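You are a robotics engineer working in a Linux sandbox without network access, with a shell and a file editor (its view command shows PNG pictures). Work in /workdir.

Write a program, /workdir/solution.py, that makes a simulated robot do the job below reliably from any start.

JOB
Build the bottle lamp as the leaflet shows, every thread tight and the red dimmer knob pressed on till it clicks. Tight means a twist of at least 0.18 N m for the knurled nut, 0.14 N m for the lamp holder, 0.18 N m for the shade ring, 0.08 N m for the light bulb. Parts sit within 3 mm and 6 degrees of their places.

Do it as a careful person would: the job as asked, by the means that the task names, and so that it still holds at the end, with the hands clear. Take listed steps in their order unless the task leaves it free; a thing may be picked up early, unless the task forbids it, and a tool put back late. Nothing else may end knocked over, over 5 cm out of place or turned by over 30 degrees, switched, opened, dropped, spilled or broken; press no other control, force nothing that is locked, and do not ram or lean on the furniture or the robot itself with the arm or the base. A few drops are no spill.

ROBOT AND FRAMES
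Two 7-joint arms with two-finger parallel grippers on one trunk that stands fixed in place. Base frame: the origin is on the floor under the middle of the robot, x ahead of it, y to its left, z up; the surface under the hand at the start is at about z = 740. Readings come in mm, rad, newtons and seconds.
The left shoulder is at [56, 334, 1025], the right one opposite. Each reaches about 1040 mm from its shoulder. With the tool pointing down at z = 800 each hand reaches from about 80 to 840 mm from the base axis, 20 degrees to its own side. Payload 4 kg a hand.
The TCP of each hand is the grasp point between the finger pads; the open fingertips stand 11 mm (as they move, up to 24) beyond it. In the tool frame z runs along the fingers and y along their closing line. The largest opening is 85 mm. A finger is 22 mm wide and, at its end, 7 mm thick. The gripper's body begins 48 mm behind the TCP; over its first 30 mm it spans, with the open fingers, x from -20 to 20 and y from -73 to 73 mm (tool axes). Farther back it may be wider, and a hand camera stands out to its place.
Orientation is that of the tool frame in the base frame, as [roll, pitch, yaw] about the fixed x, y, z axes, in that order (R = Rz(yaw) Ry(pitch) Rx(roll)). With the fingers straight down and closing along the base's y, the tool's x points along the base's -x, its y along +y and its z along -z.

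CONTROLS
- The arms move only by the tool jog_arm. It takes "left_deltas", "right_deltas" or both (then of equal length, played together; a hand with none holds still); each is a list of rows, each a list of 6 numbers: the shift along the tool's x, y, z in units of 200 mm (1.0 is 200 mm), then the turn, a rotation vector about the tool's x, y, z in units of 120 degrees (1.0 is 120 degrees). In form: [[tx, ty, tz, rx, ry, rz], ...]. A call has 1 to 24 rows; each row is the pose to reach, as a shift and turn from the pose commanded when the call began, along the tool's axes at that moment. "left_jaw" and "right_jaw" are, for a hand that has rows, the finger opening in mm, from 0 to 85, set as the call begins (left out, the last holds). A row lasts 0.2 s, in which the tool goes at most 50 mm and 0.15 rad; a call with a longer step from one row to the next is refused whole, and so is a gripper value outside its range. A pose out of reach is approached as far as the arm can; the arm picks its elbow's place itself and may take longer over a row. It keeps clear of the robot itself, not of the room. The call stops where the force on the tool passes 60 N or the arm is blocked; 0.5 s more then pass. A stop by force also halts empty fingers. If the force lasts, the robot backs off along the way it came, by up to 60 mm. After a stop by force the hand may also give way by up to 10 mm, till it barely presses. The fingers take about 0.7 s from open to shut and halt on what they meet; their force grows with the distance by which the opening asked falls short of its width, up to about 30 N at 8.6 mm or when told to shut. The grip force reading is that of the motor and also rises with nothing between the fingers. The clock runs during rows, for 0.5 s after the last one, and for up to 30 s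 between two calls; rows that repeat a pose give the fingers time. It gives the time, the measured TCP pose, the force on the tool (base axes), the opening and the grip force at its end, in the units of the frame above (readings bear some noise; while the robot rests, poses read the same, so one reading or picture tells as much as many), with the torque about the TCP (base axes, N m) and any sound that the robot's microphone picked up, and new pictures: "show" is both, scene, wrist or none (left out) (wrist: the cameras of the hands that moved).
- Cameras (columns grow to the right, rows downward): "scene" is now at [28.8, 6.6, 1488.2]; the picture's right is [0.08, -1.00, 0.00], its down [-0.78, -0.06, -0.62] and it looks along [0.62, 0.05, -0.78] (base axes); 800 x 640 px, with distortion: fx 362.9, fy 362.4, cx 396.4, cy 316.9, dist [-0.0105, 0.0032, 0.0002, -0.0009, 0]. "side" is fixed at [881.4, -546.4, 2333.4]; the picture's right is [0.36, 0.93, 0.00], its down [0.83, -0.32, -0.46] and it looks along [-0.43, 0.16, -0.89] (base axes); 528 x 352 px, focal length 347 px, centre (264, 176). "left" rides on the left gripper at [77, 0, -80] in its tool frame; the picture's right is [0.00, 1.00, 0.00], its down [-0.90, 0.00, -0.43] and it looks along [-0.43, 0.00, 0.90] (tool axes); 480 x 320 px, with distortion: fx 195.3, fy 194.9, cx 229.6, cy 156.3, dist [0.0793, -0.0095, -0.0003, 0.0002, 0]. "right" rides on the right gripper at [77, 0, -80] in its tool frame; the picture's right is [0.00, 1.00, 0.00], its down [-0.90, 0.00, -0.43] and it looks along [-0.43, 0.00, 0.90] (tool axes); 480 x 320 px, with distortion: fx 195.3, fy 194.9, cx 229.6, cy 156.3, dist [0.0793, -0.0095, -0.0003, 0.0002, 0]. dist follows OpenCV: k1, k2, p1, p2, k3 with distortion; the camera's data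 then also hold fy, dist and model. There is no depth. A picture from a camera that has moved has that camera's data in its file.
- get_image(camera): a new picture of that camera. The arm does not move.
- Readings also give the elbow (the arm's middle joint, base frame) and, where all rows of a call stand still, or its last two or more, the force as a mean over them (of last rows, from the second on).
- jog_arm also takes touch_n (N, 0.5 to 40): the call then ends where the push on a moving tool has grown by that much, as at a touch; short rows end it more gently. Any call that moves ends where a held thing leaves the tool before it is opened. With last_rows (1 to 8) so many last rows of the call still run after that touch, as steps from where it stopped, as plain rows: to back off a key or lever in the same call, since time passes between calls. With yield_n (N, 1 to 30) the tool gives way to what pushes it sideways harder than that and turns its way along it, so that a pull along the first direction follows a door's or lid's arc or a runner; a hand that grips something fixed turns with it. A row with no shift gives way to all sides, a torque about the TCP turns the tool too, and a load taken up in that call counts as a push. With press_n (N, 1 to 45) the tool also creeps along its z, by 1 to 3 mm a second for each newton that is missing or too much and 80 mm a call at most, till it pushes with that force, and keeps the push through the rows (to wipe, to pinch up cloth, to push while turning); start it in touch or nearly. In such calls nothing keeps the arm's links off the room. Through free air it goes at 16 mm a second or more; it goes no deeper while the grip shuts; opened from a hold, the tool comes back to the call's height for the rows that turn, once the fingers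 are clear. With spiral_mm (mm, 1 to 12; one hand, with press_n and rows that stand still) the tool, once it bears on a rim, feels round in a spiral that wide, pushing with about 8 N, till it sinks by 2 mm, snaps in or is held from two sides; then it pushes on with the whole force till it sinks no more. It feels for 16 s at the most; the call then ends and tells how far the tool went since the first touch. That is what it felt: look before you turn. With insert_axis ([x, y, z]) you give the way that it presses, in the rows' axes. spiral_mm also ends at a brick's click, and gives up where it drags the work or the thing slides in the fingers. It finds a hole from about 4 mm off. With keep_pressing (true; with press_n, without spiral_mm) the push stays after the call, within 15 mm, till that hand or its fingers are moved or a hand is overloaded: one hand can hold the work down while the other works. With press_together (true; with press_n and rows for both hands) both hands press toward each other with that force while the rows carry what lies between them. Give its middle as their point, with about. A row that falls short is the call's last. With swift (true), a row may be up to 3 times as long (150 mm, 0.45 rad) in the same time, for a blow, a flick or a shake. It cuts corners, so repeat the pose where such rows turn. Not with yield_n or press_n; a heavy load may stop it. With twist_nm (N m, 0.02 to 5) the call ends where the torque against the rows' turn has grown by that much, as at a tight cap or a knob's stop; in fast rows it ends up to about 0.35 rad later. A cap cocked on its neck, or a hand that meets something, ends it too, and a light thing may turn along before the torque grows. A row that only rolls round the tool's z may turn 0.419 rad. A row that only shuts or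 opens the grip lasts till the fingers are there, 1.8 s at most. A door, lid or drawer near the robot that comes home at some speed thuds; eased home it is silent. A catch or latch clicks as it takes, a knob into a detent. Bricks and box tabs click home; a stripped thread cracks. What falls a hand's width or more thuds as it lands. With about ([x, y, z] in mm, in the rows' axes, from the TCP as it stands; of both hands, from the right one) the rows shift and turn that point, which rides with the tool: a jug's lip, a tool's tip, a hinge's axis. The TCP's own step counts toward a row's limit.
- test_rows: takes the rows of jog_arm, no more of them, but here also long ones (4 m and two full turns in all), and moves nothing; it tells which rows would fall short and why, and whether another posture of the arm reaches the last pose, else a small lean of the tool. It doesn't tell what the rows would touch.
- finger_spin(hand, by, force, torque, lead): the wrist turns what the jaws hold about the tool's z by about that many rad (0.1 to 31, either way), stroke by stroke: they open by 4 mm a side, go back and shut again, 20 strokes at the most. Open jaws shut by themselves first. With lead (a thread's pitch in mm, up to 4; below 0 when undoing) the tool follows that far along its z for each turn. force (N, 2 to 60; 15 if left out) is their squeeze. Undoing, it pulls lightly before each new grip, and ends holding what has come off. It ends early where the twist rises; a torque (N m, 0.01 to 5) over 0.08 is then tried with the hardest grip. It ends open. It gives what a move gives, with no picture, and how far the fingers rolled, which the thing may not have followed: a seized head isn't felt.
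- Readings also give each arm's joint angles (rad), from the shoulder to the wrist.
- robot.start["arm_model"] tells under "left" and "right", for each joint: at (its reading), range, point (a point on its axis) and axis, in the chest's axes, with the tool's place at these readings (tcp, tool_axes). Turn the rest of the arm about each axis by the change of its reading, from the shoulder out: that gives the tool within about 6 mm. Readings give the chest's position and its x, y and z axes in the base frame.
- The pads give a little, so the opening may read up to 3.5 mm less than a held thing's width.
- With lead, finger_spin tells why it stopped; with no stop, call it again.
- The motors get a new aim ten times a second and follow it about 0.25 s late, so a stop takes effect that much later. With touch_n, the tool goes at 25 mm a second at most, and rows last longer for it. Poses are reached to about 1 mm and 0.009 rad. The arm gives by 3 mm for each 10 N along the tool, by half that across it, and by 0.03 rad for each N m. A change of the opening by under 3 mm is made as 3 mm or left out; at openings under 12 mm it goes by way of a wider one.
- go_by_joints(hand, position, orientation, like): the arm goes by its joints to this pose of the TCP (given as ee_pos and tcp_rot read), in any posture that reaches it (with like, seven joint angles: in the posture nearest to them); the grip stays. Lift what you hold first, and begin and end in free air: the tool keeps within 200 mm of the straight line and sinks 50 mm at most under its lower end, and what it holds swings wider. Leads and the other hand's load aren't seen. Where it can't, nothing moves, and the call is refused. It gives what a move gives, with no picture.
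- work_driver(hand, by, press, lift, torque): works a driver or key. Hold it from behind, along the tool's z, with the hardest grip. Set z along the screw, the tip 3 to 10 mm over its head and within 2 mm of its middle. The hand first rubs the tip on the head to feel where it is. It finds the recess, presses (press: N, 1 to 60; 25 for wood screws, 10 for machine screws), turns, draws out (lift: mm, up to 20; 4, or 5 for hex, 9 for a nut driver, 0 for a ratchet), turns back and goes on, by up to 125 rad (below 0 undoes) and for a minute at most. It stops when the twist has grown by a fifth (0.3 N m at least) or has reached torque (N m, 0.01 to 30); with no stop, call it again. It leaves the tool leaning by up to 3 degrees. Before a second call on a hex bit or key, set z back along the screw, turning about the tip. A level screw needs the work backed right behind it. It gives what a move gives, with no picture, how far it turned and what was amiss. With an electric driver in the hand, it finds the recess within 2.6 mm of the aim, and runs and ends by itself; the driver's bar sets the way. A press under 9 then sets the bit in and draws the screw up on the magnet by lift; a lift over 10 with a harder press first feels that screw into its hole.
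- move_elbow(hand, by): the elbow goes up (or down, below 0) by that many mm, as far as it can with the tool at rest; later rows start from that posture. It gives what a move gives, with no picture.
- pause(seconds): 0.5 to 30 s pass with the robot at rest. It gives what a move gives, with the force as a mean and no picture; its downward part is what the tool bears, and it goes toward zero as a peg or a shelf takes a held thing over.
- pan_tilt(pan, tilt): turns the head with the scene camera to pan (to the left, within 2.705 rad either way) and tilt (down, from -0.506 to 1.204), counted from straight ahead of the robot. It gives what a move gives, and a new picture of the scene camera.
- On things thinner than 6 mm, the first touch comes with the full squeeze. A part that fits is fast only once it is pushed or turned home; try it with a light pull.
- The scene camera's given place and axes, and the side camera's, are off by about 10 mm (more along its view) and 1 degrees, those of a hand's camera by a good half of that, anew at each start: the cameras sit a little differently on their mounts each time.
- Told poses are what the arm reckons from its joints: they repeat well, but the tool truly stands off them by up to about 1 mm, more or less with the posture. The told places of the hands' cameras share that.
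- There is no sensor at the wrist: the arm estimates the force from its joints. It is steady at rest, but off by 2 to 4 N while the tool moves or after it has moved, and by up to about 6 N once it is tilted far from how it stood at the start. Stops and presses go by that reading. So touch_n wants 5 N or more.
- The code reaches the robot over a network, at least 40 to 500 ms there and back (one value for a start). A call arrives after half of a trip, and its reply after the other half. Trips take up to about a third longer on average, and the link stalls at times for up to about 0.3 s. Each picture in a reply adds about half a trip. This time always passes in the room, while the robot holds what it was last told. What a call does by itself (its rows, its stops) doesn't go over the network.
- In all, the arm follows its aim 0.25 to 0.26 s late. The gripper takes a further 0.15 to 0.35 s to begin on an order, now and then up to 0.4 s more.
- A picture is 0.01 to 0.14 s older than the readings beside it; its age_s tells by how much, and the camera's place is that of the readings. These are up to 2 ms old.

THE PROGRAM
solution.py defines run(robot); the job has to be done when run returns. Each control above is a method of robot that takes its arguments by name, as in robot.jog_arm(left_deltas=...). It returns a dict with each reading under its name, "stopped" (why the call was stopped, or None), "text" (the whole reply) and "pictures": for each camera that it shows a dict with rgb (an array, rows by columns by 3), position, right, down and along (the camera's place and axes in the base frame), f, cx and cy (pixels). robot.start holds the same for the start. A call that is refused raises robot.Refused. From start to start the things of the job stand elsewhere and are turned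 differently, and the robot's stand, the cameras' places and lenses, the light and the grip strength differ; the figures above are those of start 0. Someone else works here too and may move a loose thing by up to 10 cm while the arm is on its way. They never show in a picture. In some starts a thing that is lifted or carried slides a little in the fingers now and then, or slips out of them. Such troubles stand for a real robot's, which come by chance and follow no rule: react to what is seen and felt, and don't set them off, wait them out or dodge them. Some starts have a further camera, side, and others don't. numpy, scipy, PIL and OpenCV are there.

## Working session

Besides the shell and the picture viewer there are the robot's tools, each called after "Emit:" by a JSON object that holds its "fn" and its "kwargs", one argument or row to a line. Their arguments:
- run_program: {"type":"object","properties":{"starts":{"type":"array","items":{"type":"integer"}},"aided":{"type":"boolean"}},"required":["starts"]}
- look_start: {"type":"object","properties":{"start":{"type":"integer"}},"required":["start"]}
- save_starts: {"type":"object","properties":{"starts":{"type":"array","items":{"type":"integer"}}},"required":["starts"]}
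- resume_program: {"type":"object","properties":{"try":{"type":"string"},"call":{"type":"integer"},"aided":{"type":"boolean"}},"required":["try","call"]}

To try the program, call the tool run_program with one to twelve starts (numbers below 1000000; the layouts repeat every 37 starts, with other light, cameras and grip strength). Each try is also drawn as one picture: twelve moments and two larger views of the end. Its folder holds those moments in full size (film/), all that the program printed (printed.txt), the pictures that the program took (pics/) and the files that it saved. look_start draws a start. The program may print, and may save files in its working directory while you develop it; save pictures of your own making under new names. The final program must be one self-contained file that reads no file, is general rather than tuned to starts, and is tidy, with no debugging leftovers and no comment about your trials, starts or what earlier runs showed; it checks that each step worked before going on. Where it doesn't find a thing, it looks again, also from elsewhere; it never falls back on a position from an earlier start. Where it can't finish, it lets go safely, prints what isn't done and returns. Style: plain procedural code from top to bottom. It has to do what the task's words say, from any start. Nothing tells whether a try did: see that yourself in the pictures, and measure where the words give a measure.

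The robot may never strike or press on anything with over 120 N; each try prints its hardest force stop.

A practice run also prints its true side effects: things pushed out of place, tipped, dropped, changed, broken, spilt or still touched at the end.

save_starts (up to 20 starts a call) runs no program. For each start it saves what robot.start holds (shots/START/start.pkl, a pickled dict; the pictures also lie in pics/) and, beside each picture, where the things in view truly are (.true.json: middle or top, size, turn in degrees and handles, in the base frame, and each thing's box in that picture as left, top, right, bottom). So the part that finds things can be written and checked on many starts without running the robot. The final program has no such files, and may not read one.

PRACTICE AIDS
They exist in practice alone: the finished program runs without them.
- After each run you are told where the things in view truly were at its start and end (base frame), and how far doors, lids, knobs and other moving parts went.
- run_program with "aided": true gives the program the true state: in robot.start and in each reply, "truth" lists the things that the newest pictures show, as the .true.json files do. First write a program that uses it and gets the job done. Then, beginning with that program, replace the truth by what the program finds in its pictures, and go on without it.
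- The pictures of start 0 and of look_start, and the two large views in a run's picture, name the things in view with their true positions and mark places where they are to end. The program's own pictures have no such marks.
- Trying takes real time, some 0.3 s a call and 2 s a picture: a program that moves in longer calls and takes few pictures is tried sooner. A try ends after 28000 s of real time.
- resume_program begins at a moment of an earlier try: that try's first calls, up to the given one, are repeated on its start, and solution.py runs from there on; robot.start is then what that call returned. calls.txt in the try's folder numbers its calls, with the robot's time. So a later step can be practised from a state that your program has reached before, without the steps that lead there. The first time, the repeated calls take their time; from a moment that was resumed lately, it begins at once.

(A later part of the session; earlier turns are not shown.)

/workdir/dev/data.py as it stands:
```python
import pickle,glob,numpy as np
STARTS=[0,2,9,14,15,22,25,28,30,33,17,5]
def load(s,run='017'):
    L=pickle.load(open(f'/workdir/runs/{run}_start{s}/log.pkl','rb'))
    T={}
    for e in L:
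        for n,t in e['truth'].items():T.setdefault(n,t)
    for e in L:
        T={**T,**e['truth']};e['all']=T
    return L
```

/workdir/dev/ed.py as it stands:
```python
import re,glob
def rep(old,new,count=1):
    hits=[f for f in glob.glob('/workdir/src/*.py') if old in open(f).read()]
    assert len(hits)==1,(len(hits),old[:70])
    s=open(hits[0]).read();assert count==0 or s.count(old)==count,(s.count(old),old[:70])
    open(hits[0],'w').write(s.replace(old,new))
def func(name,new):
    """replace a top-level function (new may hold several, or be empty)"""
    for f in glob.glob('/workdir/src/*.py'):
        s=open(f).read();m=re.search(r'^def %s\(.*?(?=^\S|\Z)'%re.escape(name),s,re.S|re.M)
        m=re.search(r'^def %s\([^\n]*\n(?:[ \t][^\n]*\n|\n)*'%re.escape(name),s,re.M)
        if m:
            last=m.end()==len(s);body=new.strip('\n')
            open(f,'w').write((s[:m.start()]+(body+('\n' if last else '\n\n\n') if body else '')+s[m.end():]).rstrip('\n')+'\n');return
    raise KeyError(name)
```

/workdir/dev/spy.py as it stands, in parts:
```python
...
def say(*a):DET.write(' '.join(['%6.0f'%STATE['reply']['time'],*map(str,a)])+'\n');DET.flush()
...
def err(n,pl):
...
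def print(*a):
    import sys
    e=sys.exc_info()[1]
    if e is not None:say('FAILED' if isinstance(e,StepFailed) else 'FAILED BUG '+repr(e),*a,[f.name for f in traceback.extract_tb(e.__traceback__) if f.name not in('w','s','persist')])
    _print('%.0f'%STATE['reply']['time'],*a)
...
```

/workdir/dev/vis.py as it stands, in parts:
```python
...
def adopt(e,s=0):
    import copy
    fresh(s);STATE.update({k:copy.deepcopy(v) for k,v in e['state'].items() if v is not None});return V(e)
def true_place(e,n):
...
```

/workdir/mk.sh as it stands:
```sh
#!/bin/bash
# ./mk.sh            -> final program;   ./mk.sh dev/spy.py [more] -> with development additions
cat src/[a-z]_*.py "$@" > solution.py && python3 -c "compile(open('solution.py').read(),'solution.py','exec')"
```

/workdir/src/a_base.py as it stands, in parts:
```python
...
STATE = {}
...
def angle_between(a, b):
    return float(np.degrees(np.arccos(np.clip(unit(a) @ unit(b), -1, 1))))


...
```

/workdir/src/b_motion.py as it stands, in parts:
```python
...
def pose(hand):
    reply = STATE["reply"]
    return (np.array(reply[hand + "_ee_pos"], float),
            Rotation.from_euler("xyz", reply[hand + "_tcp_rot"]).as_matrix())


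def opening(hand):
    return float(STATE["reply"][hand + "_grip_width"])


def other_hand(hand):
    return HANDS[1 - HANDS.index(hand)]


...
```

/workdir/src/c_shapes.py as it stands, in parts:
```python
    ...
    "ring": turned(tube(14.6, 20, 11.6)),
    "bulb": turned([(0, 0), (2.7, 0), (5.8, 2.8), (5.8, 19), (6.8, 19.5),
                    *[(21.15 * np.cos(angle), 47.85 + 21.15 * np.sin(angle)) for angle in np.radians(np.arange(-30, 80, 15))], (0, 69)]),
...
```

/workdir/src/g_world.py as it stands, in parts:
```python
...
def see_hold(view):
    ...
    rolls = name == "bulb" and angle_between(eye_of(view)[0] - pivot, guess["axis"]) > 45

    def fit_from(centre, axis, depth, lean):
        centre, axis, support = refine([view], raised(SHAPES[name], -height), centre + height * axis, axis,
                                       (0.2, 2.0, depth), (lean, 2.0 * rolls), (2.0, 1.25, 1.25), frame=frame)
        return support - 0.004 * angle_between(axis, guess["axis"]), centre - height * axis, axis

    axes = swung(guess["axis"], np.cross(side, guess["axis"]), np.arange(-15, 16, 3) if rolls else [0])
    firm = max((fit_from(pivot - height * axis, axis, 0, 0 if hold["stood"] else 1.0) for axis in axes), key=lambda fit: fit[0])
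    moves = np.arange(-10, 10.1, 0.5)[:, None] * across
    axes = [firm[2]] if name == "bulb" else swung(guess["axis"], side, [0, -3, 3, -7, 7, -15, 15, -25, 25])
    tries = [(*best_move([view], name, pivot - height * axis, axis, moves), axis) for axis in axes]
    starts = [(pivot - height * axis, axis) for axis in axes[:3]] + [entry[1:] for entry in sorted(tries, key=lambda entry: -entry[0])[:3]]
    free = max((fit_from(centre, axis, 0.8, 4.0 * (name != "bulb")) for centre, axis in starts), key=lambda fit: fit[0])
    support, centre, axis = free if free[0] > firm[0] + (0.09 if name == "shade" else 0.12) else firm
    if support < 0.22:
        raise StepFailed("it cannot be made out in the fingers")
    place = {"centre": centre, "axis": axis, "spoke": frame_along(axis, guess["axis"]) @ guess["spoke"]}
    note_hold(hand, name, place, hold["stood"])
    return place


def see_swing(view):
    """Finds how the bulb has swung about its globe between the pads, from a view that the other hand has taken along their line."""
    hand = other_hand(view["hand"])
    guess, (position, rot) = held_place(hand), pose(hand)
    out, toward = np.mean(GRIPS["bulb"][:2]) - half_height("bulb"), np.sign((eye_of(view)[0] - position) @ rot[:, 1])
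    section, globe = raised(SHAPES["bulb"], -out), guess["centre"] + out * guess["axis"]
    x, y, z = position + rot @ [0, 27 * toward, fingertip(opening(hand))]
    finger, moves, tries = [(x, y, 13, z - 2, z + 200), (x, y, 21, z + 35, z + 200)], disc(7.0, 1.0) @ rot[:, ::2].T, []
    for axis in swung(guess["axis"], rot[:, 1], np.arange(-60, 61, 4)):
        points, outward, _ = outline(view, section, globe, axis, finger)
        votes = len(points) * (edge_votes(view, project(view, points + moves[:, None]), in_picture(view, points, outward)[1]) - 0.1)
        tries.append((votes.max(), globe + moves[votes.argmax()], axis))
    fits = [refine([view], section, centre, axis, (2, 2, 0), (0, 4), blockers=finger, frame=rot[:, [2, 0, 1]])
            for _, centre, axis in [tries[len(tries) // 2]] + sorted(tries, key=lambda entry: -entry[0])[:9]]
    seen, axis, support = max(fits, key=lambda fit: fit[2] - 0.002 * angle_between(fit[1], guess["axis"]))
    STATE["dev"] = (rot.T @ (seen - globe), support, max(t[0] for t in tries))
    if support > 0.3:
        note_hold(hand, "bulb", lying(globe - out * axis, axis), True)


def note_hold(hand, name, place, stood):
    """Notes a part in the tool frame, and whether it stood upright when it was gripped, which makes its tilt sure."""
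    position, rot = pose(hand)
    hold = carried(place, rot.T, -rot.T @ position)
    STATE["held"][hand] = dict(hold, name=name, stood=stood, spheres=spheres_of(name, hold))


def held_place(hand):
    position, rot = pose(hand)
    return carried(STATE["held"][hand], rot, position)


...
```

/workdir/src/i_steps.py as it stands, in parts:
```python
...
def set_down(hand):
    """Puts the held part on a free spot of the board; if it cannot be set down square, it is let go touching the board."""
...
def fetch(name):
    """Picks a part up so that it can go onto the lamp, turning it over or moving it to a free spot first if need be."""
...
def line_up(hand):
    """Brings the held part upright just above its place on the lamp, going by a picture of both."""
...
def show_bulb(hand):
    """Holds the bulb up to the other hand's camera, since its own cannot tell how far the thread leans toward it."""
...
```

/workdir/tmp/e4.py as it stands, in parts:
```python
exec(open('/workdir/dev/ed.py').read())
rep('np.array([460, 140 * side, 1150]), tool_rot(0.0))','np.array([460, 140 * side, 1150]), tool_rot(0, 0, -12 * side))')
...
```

```bash
cd /workdir && export OMP_NUM_THREADS=1 OPENBLAS_NUM_THREADS=1; sed -i 's/(2.7, 0), (5.8, 2.8), (5.8, 19)/(2.7, 0), (6, 3), (6, 19)/' src/c_shapes.py; cat tmp/replay.py | head -50; (ONLY=bulb timeout 550 python3 tmp/replay.py inspect $(cat tmp/logs.txt) > tmp/r_ins.txt 2>&1 &) ; ONLY=bulb timeout 270 python3 tmp/replay.py track $(cat tmp/logs.txt) 2>&1 | cut -c1-150 | tail -15; ONLY=bulb timeout 270 python3 tmp/replay.py lamp $(cat tmp/logs.txt) 2>&1 | cut -c1-150 | tail
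```

```text
exec(open('/workdir/dev/vis.py').read())
# replay.py what run:start ...   (what: inspect, lamp, hold, track)
what=sys.argv[1].split(',');only=os.environ.get('ONLY')
def D(n,p,e):
    t=e['all'][NAMES[n]];c=true_place(e,n)[0];tilt=angle_between(p['axis'],UP)
    dt=min(tilt,180-tilt)-min(t['tilt'],180-t['tilt']) if n in SYMMETRIC else tilt-t['tilt']
    return p['centre']-c,dt
def F(d,dt):return '%5.1f %5.1f %5.1f t%3.0f%s'%(*d,dt,' !!' if np.hypot(*d[:2])>2.2 or abs(d[2])>2.5 or abs(dt)>5 else '')
for a in sys.argv[2:]:
    run,s=a.split(':');s=int(s);L=runlog(run,s)
    for k,e in enumerate(L):
        n=e['step'];ctx=e['ctx']
        if n not in LOOKS or (only and n not in only.split(',')):continue
        v=adopt(e,s);look_at=lambda *a,**k:v;pose=lambda h:v['tool'];tag='%d#%d %-11s'%(s,k,n)
        try:
            if 'inspect' in what and ctx[-2:]==['inspect','look_at'] and n in STATE['parts']:
                ok=inspect(n);p=STATE['parts'].get(n);print(tag,'inspect',p and '%.2f %.2f %s'%(p.get('score',0),p.get('edges',0),F(*D(n,p,e))))
            if 'track' in what and ctx[-1:]==['pick']:
                ok=track(n,[V(L[k-1]),v]);p=STATE['parts'][n];r=rated([v],n,p['centre'],p['axis'],blocking([v],p['centre'],2*size_of(n),part_posts([n])));print(tag,'track',ok,'%.2f %.2f %s'%(r['score'],r['edges'],F(*D(n,p,e))))
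            if 'lamp' in what and ctx[-2:]==['see_on_lamp','look_at']:
                _r=rated;got=[]
                def rated(*a):got.append(_r(*a));return got[-1]
                try:r=see_on_lamp(n)
                finally:rated=_r
                print(tag,'on lamp',None if r is None else round(r,1),'true %.0f'%(e['all'][NAMES[n]]['foot_top_z'][0]-STEPS[n][0]),' / '.join('%.2f %.2f %s'%(p['score'],p['edges'],F(*D(n,p,e))) for p in got[:1 if np.allclose(got[0]['centre'],got[1]['centre'],atol=1) else 2]),'foot',D('foot',STATE['parts']['foot'],e)[0][:2].round(1))
            if 'hold' in what and ctx[-1:]==['line_up']:
                h=STATE['held'][v['hand']]
                if 'stood' not in h:
                    j=max(j for j in range(k) if L[j]['ctx'][-1:]==['pick']);h['stood']=abs((L[j]['pose'][1].T@UP)@h['axis'])>0.9999
                    if L[k-1]['ctx'][-1:]!=['pick']:continue
                g=held_place(v['hand']);_r=refine;got=[]
                def refine(*a,**k):got.append(_r(*a,**k));return got[-1]
                try:p=see_hold(v)
                finally:refine=_r
                print(tag,'hold prior',F(*D(n,g,e)),'| fit',F(*D(n,p,e)),'| %.2f alt %.2f'%(got[-1][2],max(x[2] for x in got[:-1])))
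        except StepFailed as x:print(tag,x)
24#73 bulb        track True 0.90 0.94   0.6   1.2  -0.1 t -1
27#71 bulb        track True 0.64 0.65  -0.0   0.6   0.8 t -1
29#68 bulb        track True 0.69 0.79   0.8   0.4   0.8 t -1
29#70 bulb        track True 0.78 0.80   0.3   0.6   0.8 t -1
31#73 bulb        track True 0.82 0.82   0.2  -0.8   0.8 t -1
32#70 bulb        track True 0.82 0.88   0.7   0.3   0.8 t -1
34#121 bulb        track True 0.71 0.73   0.6  -0.8   0.8 t  0
0#87 bulb        track True 0.62 0.73   0.2   1.0   0.5 t  0
0#101 bulb        track True 0.82 0.85  -0.6   0.4   0.8 t  0
13#87 bulb        track True 0.65 0.68   0.6  -0.5   0.8 t  0
2#87 bulb        track True 0.88 0.90  -0.2  -0.0   0.8 t  0
35#87 bulb        track True 0.74 0.74   1.2  -0.3   0.8 t  0
36#87 bulb        track True 0.83 0.83   0.6  -0.6   2.0 t -5 !!
36#88 bulb        track True 0.90 0.91   0.5  -0.6   0.8 t -1
5#90 bulb        track True 0.76 0.82  -0.1  -0.2   0.8 t  0
13#89 bulb        on lamp 8.2 true 8 0.41 0.73  -0.2  -0.1  -0.3 t  0 foot [-0.2 -0.1]
13#91 bulb        on lamp -0.3 true 0 0.48 0.76   0.4  -1.1   0.2 t  0 foot [ 0.4 -1.1]
2#89 bulb        on lamp 8.2 true 8 0.49 0.71   0.7  -0.1  -0.3 t  0 foot [ 0.7 -0.1]
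2#91 bulb        on lamp -0.5 true 0 0.61 0.74   1.4   0.6   0.0 t  0 foot [1.4 0.6]
35#89 bulb        on lamp 8.2 true 8 0.43 0.74   0.5   1.7  -0.3 t  0 foot [0.5 1.7]
35#91 bulb        on lamp 0.1 true 0 0.47 0.69   1.6   0.5   0.6 t  0 foot [1.6 0.5]
36#90 bulb        on lamp 9.2 true 8 0.70 0.80   1.6  -0.9   0.7 t  0 foot [ 1.6 -0.9]
36#92 bulb        on lamp 0.6 true 0 0.77 0.82   1.1  -1.2   1.1 t  0 foot [ 1.1 -1.2]
5#92 bulb        on lamp 8.6 true 8 0.40 0.73   0.1   2.0   0.1 t  0 foot [0.1 2. ]
5#94 bulb        on lamp -0.2 true 0 0.45 0.63   0.7  -1.0   0.3 t  0 foot [ 0.7 -1. ]
```

```bash
cd /workdir && export OMP_NUM_THREADS=1 OPENBLAS_NUM_THREADS=1; wc -l tmp/r_ins.txt; grep -E '!!|None' tmp/r_ins.txt; pgrep -f replay.py; cat > tmp/e5.py <<'E'
exec(open('/workdir/dev/ed.py').read())
rep('''    STATE["dev"] = (rot.T @ (seen - globe), support, max(t[0] for t in tries))
''','')
rep('    seen, axis, support = max(fits','    _, axis, support = max(fits')
E
python3 tmp/e5.py; cat >> dev/spy.py <<'E'
_see_swing=see_swing
def see_swing(v):
    h=other_hand(v['hand']);g=held_place(h);LOG[-1]['other']=(pose(h),opening(h));_see_swing(v);p=held_place(h)
    say('see_swing','%.1f deg'%angle_between(p['axis'],g['axis']),err('bulb',p),'| prior',err('bulb',g).replace('!!','SLID'))
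E
cat > dev/bulbs.py <<'E'

def bulb_round(name):
    hand=fetch('bulb');show_bulb(hand)
    try:line_up(hand)
    except StepFailed as e:say('line_up failed',e)
    set_down(hand)
E
diff <(cat src_bak7/*) <(cat src/*.py); cat dev/sum.sh
```

```text
82 tmp/r_ins.txt
15#75 bulb        inspect None
15#76 bulb        inspect None
15#85 bulb        inspect None
15#87 bulb        inspect None
15#90 bulb        inspect None
15#91 bulb        inspect None
15#93 bulb        inspect None
15#96 bulb        inspect None
15#97 bulb        inspect None
15#99 bulb        inspect None
15#101 bulb        inspect None
15#102 bulb        inspect None
15#104 bulb        inspect None
15#105 bulb        inspect None
15#106 bulb        inspect None
15#107 bulb        inspect None
17#73 bulb        inspect None
17#75 bulb        inspect None
17#77 bulb        inspect None
17#78 bulb        inspect None
17#80 bulb        inspect None
17#82 bulb        inspect None
17#84 bulb        inspect None
17#86 bulb        inspect None
17#87 bulb        inspect None
17#89 bulb        inspect None
17#90 bulb        inspect None
17#92 bulb        inspect None
17#94 bulb        inspect None
17#97 bulb        inspect None
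17#98 bulb        inspect None
17#100 bulb        inspect None
17#101 bulb        inspect None
17#103 bulb        inspect None
17#105 bulb        inspect None
15#66 bulb        inspect 0.85 0.88   0.9  -0.1  -1.3 t -5 !!
19#69 bulb        inspect 0.70 0.82  -2.0   1.1  -5.2 t-22 !!
26#66 bulb        inspect 0.76 0.82   3.3  -0.1   0.8 t -1 !!
28#75 bulb        inspect 0.93 0.97   1.0   2.3  -0.3 t -3 !!
16#72 bulb        inspect 0.82 0.83   0.8   2.5   0.8 t -1 !!
23#66 bulb        inspect 0.89 0.90   1.2   2.7   0.8 t -1 !!
24#70 bulb        inspect 0.80 0.86   0.5  -1.2   2.8 t 12 !!
34#100 bulb        inspect None
34#102 bulb        inspect None
34#118 bulb        inspect None
36#86 bulb        inspect 0.91 0.94   2.2  -2.9   0.8 t -1 !!
61a62,66
> def swung(axis, about, angles):
>     """A direction turned about another one by each of these angles."""
>     return Rotation.from_rotvec(np.radians(angles)[:, None] * unit(about)).apply(axis)
> 
> 
579c584
<     "bulb": turned([(0, 0), (2.7, 0), (5.4, 2.5), (5.4, 19), (6.8, 19.5),
---
>     "bulb": turned([(0, 0), (2.7, 0), (6, 3), (6, 19), (6.8, 19.5),
1600c1605
<     The round bulb may also have rolled sideways, which shows unless its globe hides its thread.
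---
>     The round bulb may also have rolled sideways, which shows unless its globe hides its thread; its swing is left to see_swing.
1611,1613d1615
<     def swung(axis, about, angles):
<         return Rotation.from_rotvec(np.radians(angles)[:, None] * unit(about)).apply(axis)
< 
1622c1624
<     axes = swung(firm[2] if rolls else guess["axis"], side, [0, -3, 3, -7, 7, -15, 15, -25, 25])
---
>     axes = [firm[2]] if name == "bulb" else swung(guess["axis"], side, [0, -3, 3, -7, 7, -15, 15, -25, 25])
1625c1627
<     free = max((fit_from(centre, axis, 0.8, 4.0) for centre, axis in starts), key=lambda fit: fit[0])
---
>     free = max((fit_from(centre, axis, 0.8, 4.0 * (name != "bulb")) for centre, axis in starts), key=lambda fit: fit[0])
1633a1636,1654
> def see_swing(view):
>     """Finds how the bulb has swung about its globe between the pads, from a view that the other hand has taken along their line."""
>     hand = other_hand(view["hand"])
>     guess, (position, rot) = held_place(hand), pose(hand)
>     out, toward = np.mean(GRIPS["bulb"][:2]) - half_height("bulb"), np.sign((eye_of(view)[0] - position) @ rot[:, 1])
>     section, globe = raised(SHAPES["bulb"], -out), guess["centre"] + out * guess["axis"]
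>     x, y, z = position + rot @ [0, 27 * toward, fingertip(opening(hand))]
>     finger, moves, tries = [(x, y, 13, z - 2, z + 200), (x, y, 21, z + 35, z + 200)], disc(7.0, 1.0) @ rot[:, ::2].T, []
>     for axis in swung(guess["axis"], rot[:, 1], np.arange(-60, 61, 4)):
>         points, outward, _ = outline(view, section, globe, axis, finger)
>         votes = len(points) * (edge_votes(view, project(view, points + moves[:, None]), in_picture(view, points, outward)[1]) - 0.1)
>         tries.append((votes.max(), globe + moves[votes.argmax()], axis))
>     fits = [refine([view], section, centre, axis, (2, 2, 0), (0, 4), blockers=finger, frame=rot[:, [2, 0, 1]])
>             for _, centre, axis in [tries[len(tries) // 2]] + sorted(tries, key=lambda entry: -entry[0])[:9]]
>     _, axis, support = max(fits, key=lambda fit: fit[2] - 0.002 * angle_between(fit[1], guess["axis"]))
>     if support > 0.3:
>         note_hold(hand, "bulb", lying(globe - out * axis, axis), True)
> 
> 
2119a2141,2152
> def show_bulb(hand):
>     """Holds the bulb up to the other hand's camera, since its own cannot tell how far the thread leans toward it."""
>     viewer, side = other_hand(hand), 1.0 if hand == "left" else -1.0
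>     travel(hand, np.array([460, 140 * side, 1165]), tool_rot(0, 0, -12 * side))
>     STATE["parked"][hand] = True
>     try:
>         travel(viewer, np.array([460, 30 * side, 1105]), tool_rot(90 * side, 80), 85)
>     finally:
>         STATE["parked"][hand] = False
>     see_swing(look(viewer))
> 
> 
2123a2157,2158
>         if name == "bulb":
>             show_bulb(hand)
#!/bin/bash
# dev/sum.sh RUN : what went wrong in each start
for d in /workdir/runs/$1_start*; do echo "== ${d##*start}: $(tail -2 $d/printed.txt | tr '\n' ' ')"; grep -h "${2:-FAILED\|NOTE\|thud\|!!\|SLID\|spy \|set_down\|pass_over\|slide_lamp}" $d/detail.txt | grep -v '^  *[a-z]' | sed "s/  */ /g; s/'fit_part', //; s/'put_on', //; s/, 'play', 'jog', 'call'//; s/score -1.00 //; s/the force on the tool changed by as much as was asked//" | cut -c1-150 | head -${3:-14}; done
```

```bash
cd /workdir && python3 - <<'E'
import glob,re
for f in sorted(glob.glob('runs/03[0-2]_start*/detail.txt')+glob.glob('runs/02[0-2]_start*/detail.txt')):
    L=open(f).read().split('\n');g=None
    for k,l in enumerate(L):
        if ' grip True' in l:g=float(l.split()[0])
        if 'FAILED' in l and 'slipped' in l:
            pos=[x for x in L[k-2:k] if 'held thing' in x or 'thud' in x]
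            print(f.split('/')[1],'%3.0f s after grip'%(float(l.split()[0])-g),l.split('FAILED')[1].split(':')[0],re.findall(r"'(\w+)'",l)[1:5],re.findall(r'\] (\[[-\d., ]+\]) F',' '.join(pos)))
E
```

```text
020_start10   1 s after grip  nut ['put_on', 'fetch', 'pick', 'shift'] ['[397.9, 286.4, 804.9]']
020_start3   2 s after grip  nut ['put_on', 'line_up', 'travel', 'play'] ['[532.7, 483.5, 817.4]']
020_start3   3 s after grip  shade ['put_on', 'line_up', 'travel', 'play'] ['[611.2, -209.4, 1062.0]']
020_start4   1 s after grip  nut ['put_on', 'fetch', 'pick', 'shift'] ['[656.8, 285.3, 806.3]']
022_start31   2 s after grip  carrier ['put_on', 'fetch', 'pick', 'shift'] ['[449.3, -367.1, 803.0]']
022_start32   3 s after grip  cup ['put_on', 'line_up', 'travel', 'follow'] ['[479.1, 192.2, 950.1]']
```

```bash
cd /workdir && grep -l slipped runs/0*/printed.txt | wc -l; for d in $(grep -l slipped runs/03*/printed.txt | xargs -n1 dirname); do echo $d $(grep slipped $d/printed.txt | cut -d: -f1 | tr '\n' ' '); done; head -5 runs/033_start103/calls.txt; grep -h "slipped" runs/03[0-2]*/detail.txt | cut -c1-150 | head; grep -c "" runs/033_start103/calls.txt; grep -v "jog_arm$\|get_image$\|move_elbow$" runs/033_start103/calls.txt | head -5
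```

```text
12
runs/033_start103 cup holder
runs/033_start109 nut
runs/033_start113 shade
runs/033_start117 cup
runs/034_start130 carrier
runs/034_start133 spacer shade
1 1.1 s jog_arm
2 7.9 s go_by_joints
3 8.8 s jog_arm
4 15.4 s go_by_joints
5 17.6 s jog_arm
509
2 7.9 s go_by_joints
4 15.4 s go_by_joints
292 592.0 s finger_spin
293 624.8 s finger_spin
294 657.3 s finger_spin
```

```bash
cd /workdir && export OMP_NUM_THREADS=1 OPENBLAS_NUM_THREADS=1; cat > tmp/e6.py <<'E'
exec(open('/workdir/dev/ed.py').read())
rep('0 if hold["stood"] else 1.0','0 if hold["sure"] else 1.0')
rep('note_hold(hand, name, place, hold["stood"])','note_hold(hand, name, place, hold["sure"])')
rep('''def note_hold(hand, name, place, stood):
    """Notes a part in the tool frame, and whether it stood upright when it was gripped, which makes its tilt sure."""''','''def note_hold(hand, name, place, sure):
    """Notes a part in the tool frame, and whether its tilt is sure, as that of a part that stood upright when it was gripped."""''')
rep('stood=stood','sure=sure')
E
python3 tmp/e6.py; grep -n stood src/*.py; sed -i "s/    fresh(s);STATE.update({k:copy.deepcopy(v) for k,v in e\['state'\].items() if v is not None});return V(e)/    fresh(s);STATE.update({k:copy.deepcopy(v) for k,v in e['state'].items() if v is not None})\n    for h in STATE['held'].values():h.setdefault('sure',h.get('stood',False))\n    return V(e)/" dev/vis.py; ./mk.sh dev/spy.py && python3 dev/smoke.py
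```

```text
src/f_find.py:239:    """Looks for the dimmer's shaft, a light dot on the dark foot, or the knob on it, and notes it; tells whether it stood out."""
src/g_world.py:287:    """Notes a part in the tool frame, and whether its tilt is sure, as that of a part that stood upright when it was gripped."""
0 robot time 0, cpu 38
smoke ok
```

Emit:
{"fn": "run_program", "kwargs": {
  "starts": [135,15,52,41],
  "aided": true
}}

```text
start 135: the program ran to its end; ended at 1472 s after 479 calls; force stops 0; side effects: none; picture: runs/036_start135/film.png
truly, at the start (base frame, mm): lamp foot middle [467.0, 46.0, 863.0], turned -87.0 degrees; brass foot cup middle [357.0, 388.0, 755.0], turned -89.0 degrees; drilled bottle middle [486.0, 164.0, 809.0], turned 2.0 degrees; twine collar middle [516.0, 281.0, 756.0], turned -156.0 degrees; brass neck cap middle [275.0, 313.0, 755.0], turned -72.0 degrees; yellow wooden bead middle [400.0, 255.0, 760.0], turned -61.0 degrees; white spacer middle [500.0, 233.0, 754.0], turned 171.0 degrees; green wooden bead middle [280.0, 262.0, 758.0], turned -78.0 degrees; shade carrier middle [316.0, -274.0, 755.0], turned -36.0 degrees; lamp shade middle [564.0, -394.0, 805.0], turned -29.0 degrees; knurled nut middle [254.0, 191.0, 754.0], turned -116.0 degrees; lamp holder middle [264.0, 95.0, 768.0], turned -115.0 degrees; shade ring middle [472.0, -192.0, 755.0], turned -157.0 degrees; light bulb middle [578.0, -97.0, 763.0], turned 14.0 degrees; dimmer knob middle [463.0, -97.0, 757.0], turned -55.0 degrees; lamp leaflet middle [807.0, 167.0, 873.0], turned -88.0 degrees
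truly, at the end (base frame, mm): lamp foot middle [467.0, 46.0, 863.0], turned -87.0 degrees; brass foot cup middle [467.0, 47.0, 783.0], turned -71.0 degrees; drilled bottle middle [468.0, 46.0, 842.0], turned 5.0 degrees; twine collar middle [468.0, 46.0, 881.0], turned -30.0 degrees; brass neck cap middle [468.0, 47.0, 900.0], turned -54.0 degrees; yellow wooden bead middle [468.0, 46.0, 918.0], turned 90.0 degrees; white spacer middle [468.0, 46.0, 934.0], turned 174.0 degrees; green wooden bead middle [468.0, 47.0, 948.0], turned -76.0 degrees; shade carrier middle [467.0, 46.0, 999.0], turned 175.0 degrees; lamp shade middle [468.0, 45.0, 1053.0], turned -92.0 degrees; knurled nut middle [467.0, 46.0, 962.0], turned 171.0 degrees; lamp holder middle [467.0, 46.0, 996.0], turned -74.0 degrees; shade ring middle [467.0, 46.0, 1007.0], turned -10.0 degrees; light bulb middle [467.0, 46.0, 1037.0], turned -79.0 degrees; dimmer knob middle [415.0, 44.0, 785.0], turned 113.0 degrees; painted t-shirt middle [590.0, 606.0, 772.0], its own corners (two of the hem, then the upper outer ends) [[511.0, 602.0, 741.0], [583.0, 610.0, 741.0], [639.0, 508.0, 741.0], [535.0, 683.0, 741.0]], the middle of its top edge [674.0, 584.0, 745.0], 21% lying open
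1472 The lamp is built.
1472 robot time 1472, cpu 93

start 15: the program ran to its end; ended at 1322 s after 501 calls; force stops 0; side effects: none; picture: runs/036_start15/film.png
truly, at the start (base frame, mm): lamp foot middle [599.0, 136.0, 863.0], turned -30.0 degrees; brass foot cup middle [558.0, 530.0, 755.0], turned -114.0 degrees; drilled bottle middle [722.0, 484.0, 809.0], turned 168.0 degrees; twine collar middle [711.0, 289.0, 756.0], turned 30.0 degrees; brass neck cap middle [663.0, 348.0, 755.0], turned 104.0 degrees; yellow wooden bead middle [483.0, 379.0, 760.0], turned -72.0 degrees; white spacer middle [531.0, 437.0, 754.0], turned 123.0 degrees; green wooden bead middle [597.0, 460.0, 758.0], turned -45.0 degrees; shade carrier middle [535.0, -271.0, 755.0], turned -73.0 degrees; lamp shade middle [721.0, -292.0, 807.0], turned -167.0 degrees; knurled nut middle [658.0, 487.0, 754.0], turned 77.0 degrees; lamp holder middle [494.0, -94.0, 768.0], turned 132.0 degrees; shade ring middle [732.0, -114.0, 755.0], turned -1.0 degrees; light bulb middle [797.0, -64.0, 763.0], turned 49.0 degrees; dimmer knob middle [562.0, -4.0, 757.0], turned -161.0 degrees; lamp project board middle [622.0, 122.0, 752.0], turned -90.0 degrees
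truly, at the end (base frame, mm): lamp foot middle [599.0, 136.0, 863.0], turned -30.0 degrees; brass foot cup middle [600.0, 136.0, 783.0], turned -131.0 degrees; drilled bottle middle [600.0, 136.0, 842.0], turned 0.0 degrees; twine collar middle [601.0, 136.0, 881.0], turned 1.0 degrees; brass neck cap middle [599.0, 137.0, 900.0], turned -108.0 degrees; yellow wooden bead middle [600.0, 136.0, 918.0], turned 71.0 degrees; white spacer middle [600.0, 136.0, 934.0], turned 121.0 degrees; green wooden bead middle [599.0, 136.0, 948.0], turned -31.0 degrees; shade carrier middle [599.0, 137.0, 999.0], turned -125.0 degrees; lamp shade middle [600.0, 137.0, 1053.0], turned -32.0 degrees; knurled nut middle [599.0, 136.0, 962.0], turned 94.0 degrees; lamp holder middle [599.0, 136.0, 996.0], turned 42.0 degrees; shade ring middle [599.0, 136.0, 1007.0], turned -23.0 degrees; light bulb middle [599.0, 136.0, 1037.0], turned -106.0 degrees; dimmer knob middle [573.0, 92.0, 785.0], turned 168.0 degrees
1322 The lamp is built.
1322 robot time 1322, cpu 81

start 52: the program ran to its end; ended at 1400 s after 511 calls; force stops 0; side effects: none; picture: runs/036_start52/film.png
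truly, at the start (base frame, mm): lamp foot middle [599.0, 136.0, 863.0], turned -30.0 degrees; brass foot cup middle [558.0, 530.0, 755.0], turned -114.0 degrees; drilled bottle middle [722.0, 484.0, 809.0], turned 167.0 degrees; twine collar middle [711.0, 289.0, 756.0], turned 30.0 degrees; brass neck cap middle [663.0, 348.0, 755.0], turned 104.0 degrees; yellow wooden bead middle [483.0, 379.0, 760.0], turned -73.0 degrees; white spacer middle [531.0, 437.0, 754.0], turned 123.0 degrees; green wooden bead middle [597.0, 460.0, 758.0], turned -45.0 degrees; shade carrier middle [535.0, -271.0, 755.0], turned -73.0 degrees; lamp shade middle [721.0, -292.0, 807.0], turned -167.0 degrees; knurled nut middle [658.0, 487.0, 754.0], turned 77.0 degrees; lamp holder middle [494.0, -94.0, 768.0], turned 132.0 degrees; shade ring middle [732.0, -114.0, 755.0], turned -1.0 degrees; light bulb middle [797.0, -64.0, 763.0], turned 49.0 degrees; dimmer knob middle [562.0, -5.0, 757.0], turned -161.0 degrees; lamp project board middle [622.0, 122.0, 752.0], turned -90.0 degrees
truly, at the end (base frame, mm): lamp foot middle [599.0, 136.0, 863.0], turned -30.0 degrees; brass foot cup middle [599.0, 136.0, 783.0], turned -130.0 degrees; drilled bottle middle [600.0, 136.0, 842.0], turned 122.0 degrees; twine collar middle [600.0, 136.0, 881.0], turned 0.0 degrees; brass neck cap middle [600.0, 136.0, 900.0], turned -107.0 degrees; yellow wooden bead middle [599.0, 137.0, 918.0], turned -134.0 degrees; white spacer middle [600.0, 136.0, 934.0], turned -89.0 degrees; green wooden bead middle [600.0, 136.0, 948.0], turned 132.0 degrees; shade carrier middle [599.0, 136.0, 999.0], turned -124.0 degrees; lamp shade middle [600.0, 136.0, 1053.0], turned -30.0 degrees; knurled nut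 middle [599.0, 136.0, 962.0], turned -108.0 degrees; lamp holder middle [599.0, 136.0, 996.0], turned 43.0 degrees; shade ring middle [599.0, 136.0, 1007.0], turned 92.0 degrees; light bulb middle [599.0, 136.0, 1037.0], turned -101.0 degrees; dimmer knob middle [573.0, 91.0, 785.0], turned -177.0 degrees
1400 The lamp is built.
1400 robot time 1400, cpu 80

start 41: the program ran to its end; ended at 1350 s after 490 calls; force stops 0; side effects: none; picture: runs/036_start41/film.png
truly, at the start (base frame, mm): lamp foot middle [630.0, -23.0, 863.0], turned 134.0 degrees; brass foot cup middle [581.0, 146.0, 755.0], turned -77.0 degrees; drilled bottle middle [672.0, 132.0, 809.0], turned -90.0 degrees; twine collar middle [432.0, 234.0, 756.0], turned 82.0 degrees; brass neck cap middle [564.0, 370.0, 755.0], turned 11.0 degrees; yellow wooden bead middle [415.0, 178.0, 760.0], turned -130.0 degrees; white spacer middle [579.0, 226.0, 754.0], turned -59.0 degrees; green wooden bead middle [465.0, 336.0, 758.0], turned -85.0 degrees; shade carrier middle [497.0, -434.0, 755.0], turned -17.0 degrees; lamp shade middle [715.0, -408.0, 806.0], turned -170.0 degrees; knurled nut middle [656.0, 287.0, 754.0], turned -71.0 degrees; lamp holder middle [440.0, -106.0, 768.0], turned 72.0 degrees; shade ring middle [396.0, -239.0, 753.0], turned 118.0 degrees; light bulb middle [683.0, -218.0, 765.0], turned -172.0 degrees; dimmer knob middle [578.0, -191.0, 757.0], turned -40.0 degrees; lamp project board middle [572.0, -28.0, 752.0], turned -90.0 degrees
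truly, at the end (base frame, mm): lamp foot middle [538.0, 12.0, 863.0], turned 114.0 degrees; brass foot cup middle [538.0, 12.0, 783.0], turned -96.0 degrees; drilled bottle middle [537.0, 11.0, 842.0], turned -78.0 degrees; twine collar middle [538.0, 11.0, 881.0], turned 98.0 degrees; brass neck cap middle [538.0, 11.0, 900.0], turned 21.0 degrees; yellow wooden bead middle [537.0, 11.0, 918.0], turned -136.0 degrees; white spacer middle [538.0, 11.0, 934.0], turned -34.0 degrees; green wooden bead middle [538.0, 12.0, 948.0], turned 24.0 degrees; shade carrier middle [538.0, 11.0, 999.0], turned -68.0 degrees; lamp shade middle [539.0, 12.0, 1053.0], turned -65.0 degrees; knurled nut middle [538.0, 12.0, 962.0], turned -18.0 degrees; lamp holder middle [538.0, 12.0, 996.0], turned -76.0 degrees; shade ring middle [538.0, 12.0, 1007.0], turned 30.0 degrees; light bulb middle [538.0, 12.0, 1037.0], turned -86.0 degrees; dimmer knob middle [585.0, 33.0, 785.0], turned -60.0 degrees
1307 shade: it is no longer where it was
1350 The lamp is built.
1350 robot time 1350, cpu 82
```

```bash
cd /workdir && for s in 135 15 52 41; do echo == $s; sed -n '/STEP bulb/,/STEP shade/p' runs/036_start$s/detail.txt | grep -v "look #\|see_lamp\|finger_spin" | cut -c1-170 | sed 's/  */ /g; s/the force on the tool changed by as much as was asked//'; done; dev/sum.sh 036 2>/dev/null | cut -c1-140; grep -n "inspect foot\|^ *foot score" runs/036_start41/detail.txt; python3 - <<'E'
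import pickle
L=pickle.load(open('/workdir/runs/036_start41/log.pkl','rb'))
last=None
for k,e in enumerate(L):
    c=e['all'].get('lamp foot',{}).get('centre')
    if c!=last:print(k,round(e['time']),e['step'],e['ctx'],c);last=c
E
```

```text
== 135
 1214 STEP bulb
 1218 inspect bulb score 0.76 err [0.7 1.8 1.6] tilt 51(59) !! 
 1218 plan_grasp plan_placing right merit -1.5 phi -50 tool [-9. 1. 0.] jaw 58 
 1232 track True bulb score 0.73 err [ 0.1 0. -0.1] tilt 57(59) 
 1232 plan_grasp plan_placing right merit -2.5 phi -60 tool [-4. -3. 0.] jaw 58 
 1234 track True bulb score 0.71 err [ 0.4 -0.1 -0. ] tilt 58(59) 
 1242 grip True w 41.2 
 1253 see_swing 1.8 deg err [ 0. -0.7 0.9] tilt 62(61) | prior err [-0.2 -0.6 0.6] tilt 61(61)
 1264 see_hold bulb moved [-0.6 -0.4 -0.5] 0.2 deg err [ 0.1 -1.2 0.2] tilt 0(2) | prior err [-0.3 -1. -0.6] tilt 0(2)
 1276 jog_arm {'touch_n': 6.0} stopped in row 6 (right hand):  [] [465.9, 35.0, 1073.2] F [-0.6, 0.8, -1.0] w 
 1278 jog_arm {'touch_n': 6.0} stopped in row 3 (right hand):  [] [466.0, 34.3, 1065.3] F [-1.0, -0.1, 0.7] w 
 1279 lower_part True underside 1011.4 
 1290 see_on_lamp rise 8.1 bulb score -1.00 err [-0.2 0.9 -0.5] tilt 0(0) true [1011.0, 1080.0] 
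 1412 screw_down True 
 1421 see_on_lamp rise 0.3 bulb score -1.00 err [0.8 0.3 0.8] tilt 0(0) true [1003.0, 1072.0] 
 1421 STEP shade
== 15
 1056 STEP bulb
 1061 inspect bulb score 0.88 err [0.9 1.7 2.4] tilt 104(97) !! 
 1061 plan_grasp plan_placing None 
 1061 plan_grasp plan_setting right merit -29.9 phi 130 tool [-2. 26. 0.] jaw 58 
 1075 track True bulb score 0.81 err [0.7 0.8 1.2] tilt 99(97) 
 1075 plan_grasp plan_setting right merit -27.3 phi 120 tool [ 2. 21. 0.] jaw 58 
 1077 track True bulb score 0.83 err [0.6 0.5 0.8] tilt 98(97) 
 1082 grip True w 41.0 
 1090 jog_arm {'touch_n': 6.0} stopped in row 9 (right hand):  [] [487.9, 19.8, 778.5] F [-2.8, -0.3, 2.0] w 4
 1094 set_down right 
 1096 inspect bulb score 0.70 err [-0. -0.3 -1.2] tilt 71(79) !! 
 1096 plan_grasp plan_placing right merit -4.8 phi -70 tool [-60. 1. 0.] jaw 58 
 1104 track True bulb score 0.74 err [-0.1 -0.1 -1.2] tilt 71(79) !! 
 1111 grip True w 41.0 
 1122 see_swing 4.7 deg err [-0.5 -0.1 0.1] tilt 75(79) | prior err [-0.8 0.1 -0.9] tilt 71(79) SLID
 1132 see_hold bulb moved [0.9 0.6 0.8] 2.8 deg err [-1.3 0.2 -0.9] tilt 3(4) | prior err [-0.8 -0.4 0.1] tilt 0(4)
 1135 jog_arm {'touch_n': 6.0} stopped in row 6 (right hand):  [] [594.4, 129.5, 1062.0] F [-4.2, 1.0, 0.6] w 
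 1137 lower_part True underside 1011.5 
 1146 see_on_lamp rise 8.0 bulb score -1.00 err [ 0.2 0.5 -0.5] tilt 0(0) true [1011.0, 1080.0] 
 1266 screw_down True 
 1272 see_on_lamp rise -0.0 bulb score -1.00 err [0.8 0.6 0.5] tilt 0(0) true [1003.0, 1072.0] 
 1272 STEP shade
== 52
 1115 STEP bulb
 1121 inspect bulb score 0.88 err [ 2.3 -2.4 0.5] tilt 96(97) !! 
 1121 plan_grasp plan_placing None 
 1121 plan_grasp plan_setting right merit -28.4 phi 120 tool [ 4. 24. 0.] jaw 58 
 1137 track True bulb score 0.64 err [0.5 0.1 0.4] tilt 96(97) 
 1144 grip True w 41.3 
 1153 jog_arm {'touch_n': 6.0} stopped in row 9 (right hand):  [] [487.2, -29.9, 778.8] F [-0.9, -1.8, 1.5] w 
 1158 set_down right 
 1161 inspect bulb score 0.72 err [-0.5 0.1 0.8] tilt 71(72) 
 1161 plan_grasp plan_placing right merit -3.6 phi -60 tool [-59. 11. 0.] jaw 58 
 1173 track True bulb score 0.75 err [-0.3 0.2 0.8] tilt 71(72) 
 1179 grip True w 41.0 
 1190 see_swing 0.9 deg err [-0.1 -0.3 0.5] tilt 61(61) | prior err [-0.2 -0.3 0.3] tilt 60(61)
 1201 see_hold bulb moved [0.1 0.3 0.1] 0.4 deg err [-0.2 -1. -0. ] tilt 0(0) | prior err [ 0.1 -1.1 0.1] tilt 0(0)
 1204 jog_arm {'touch_n': 6.0} stopped in row 6 (right hand):  [] [598.4, 130.7, 1062.2] F [-1.6, -0.8, 3.5] w
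 1206 lower_part True underside 1011.5 
 1216 see_on_lamp rise 8.0 bulb score -1.00 err [ 0. 1.2 -0.5] tilt 0(0) true [1011.0, 1080.0] 
 1340 screw_down True 
 1346 see_on_lamp rise -0.2 bulb score -1.00 err [ 0.6 -1.1 0.5] tilt 0(0) true [1003.0, 1072.0] 
 1346 STEP shade
== 41
 1112 STEP bulb
 1122 inspect bulb score 0.72 err [0.8 0.2 0.8] tilt 71(72) 
 1122 plan_grasp plan_placing right merit -10.5 phi 70 tool [ 5. -1. 0.] jaw 58 
 1126 track True bulb score 0.76 err [1. 0.3 0.8] tilt 71(72) 
 1133 grip True w 41.1 
 1143 see_swing 0.6 deg err [ 1.6 -0.1 0.9] tilt 70(70) | prior err [ 1.6 -0.1 1. ] tilt 70(70)
 1153 see_hold bulb moved [-0. 0.2 -0. ] 0.0 deg err [ 0. -0.1 0.2] tilt 0(2) | prior err [-0.2 -0.1 0.2] tilt 0(2)
 1158 jog_arm {'touch_n': 6.0} stopped in row 6 (right hand):  [] [535.7, -0.7, 1064.2] F [-1.2, -0.9, 0.8] w 
 1160 lower_part True underside 1011.6 
 1163 see_on_lamp rise 8.2 bulb score -1.00 err [ 0.3 -0.6 -0.5] tilt 0(0) true [1011.0, 1080.0] 
 1285 screw_down True 
 1292 see_on_lamp rise -0.8 bulb score -1.00 err [-1.2 -2.9 0.5] tilt 0(0) !! true [1003.0, 1072.0] 
 1292 STEP shade
== 135: 1472 The lamp is built. 1472 robot time 1472, cpu 93 
 1218 inspect bulb score 0.76 err [0.7 1.8 1.6] tilt 51(59) !! 
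== 15: 1322 The lamp is built. 1322 robot time 1322, cpu 81 
 163 see_on_lamp rise 0.0 knob err [-0.8 2.4 0. ] tilt 0(0) !! true [777.0, 793.0] 
 1061 inspect bulb score 0.88 err [0.9 1.7 2.4] tilt 104(97) !! 
 1094 set_down right 
 1096 inspect bulb score 0.70 err [-0. -0.3 -1.2] tilt 71(79) !! 
 1104 track True bulb score 0.74 err [-0.1 -0.1 -1.2] tilt 71(79) !! 
 1122 see_swing 4.7 deg err [-0.5 -0.1 0.1] tilt 75(79) | prior err [-0.8 0.1 -0.9] tilt 71(79) SLID
== 41: 1350 The lamp is built. 1350 robot time 1350, cpu 82 
 91 inspect foot score 0.65 err [-0.9 2.5 0.5] tilt 0(0) !! 
 118 set_down left 
 151 see_lamp err [2.3 0.1 0.5] tilt 0(0) !! 
 167 see_lamp err [ 3.1 -0.5 0.5] tilt 0(0) !! 
 437 see_lamp err [-1.1 -2.9 0.5] tilt 0(0) !! 
 437 see_on_lamp rise -0.0 spacer err [-2.1 -1.9 -0.5] tilt 0(0) !! true [929.0, 939.0] 
 909 see_lamp err [-1.7 -1.9 0.5] tilt 0(0) !! 
 909 see_on_lamp rise -0.5 holder err [-1.7 -1.9 0. ] tilt 0(0) !! true [970.0, 1022.0] 
 1292 see_lamp err [-1.2 -2.9 0.5] tilt 0(0) !! 
 1292 see_on_lamp rise -0.8 bulb err [-1.2 -2.9 0.5] tilt 0(0) !! true [1003.0, 1072.0] 
 1307 FAILED shade: it is no longer where it was ['fetch', 'pick']
== 52: 1400 The lamp is built. 1400 robot time 1400, cpu 80 
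 149 see_lamp err [-1. -2.8 0.5] tilt 0(0) !! 
 1121 inspect bulb score 0.88 err [ 2.3 -2.4 0.5] tilt 96(97) !! 
 1158 set_down right 
12:            foot score 0.77 err [0.6 0.6 0.5] tilt 0(0)
32:    91  inspect foot score 0.65 err [-0.9  2.5  0.5] tilt 0(0) !! 
40:   122  inspect foot score 0.79 err [-0.4 -1.7  0.5] tilt 0(0) 
0 17 survey [] [630.0, -23.0, 863.0]
11 122 foot ['inspect', 'look_at'] [537.0, 12.0, 863.0]
56 778 holder ['see_on_lamp', 'look_at'] [538.0, 12.0, 863.0]
```

```bash
cd /workdir && export OMP_NUM_THREADS=1 OPENBLAS_NUM_THREADS=1; rm -rf src_bak8; cp -r src src_bak8; ./mk.sh && python3 dev/smoke.py && cp solution.py tmp/final_v2.py && md5sum solution.py; grep -n -i "dev\b\|debug\|trial\|truth\|open(\|pickle\|start [0-9]" solution.py; python3 -m pyflakes solution.py 2>&1 | head; awk 'length>140' solution.py | wc -l; ls runs | sed 's/.*start//' | sort -n | uniq | tr '\n' ' '
```

```text
smoke ok
9396f5765c3c70e32885d01c74791f07  solution.py
python3.13: No module named pyflakes
2
0 1 2 3 4 5 6 7 8 9 10 11 12 13 14 15 16 17 18 19 20 21 22 23 24 25 26 27 28 29 30 31 32 33 34 35 36 40 41 44 45 46 47 52 58 65 68 70 71 100 101 103 104 106 109 110 111 112 113 116 117 122 123 124 125 127 128 129 130 131 133 134 135 
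```

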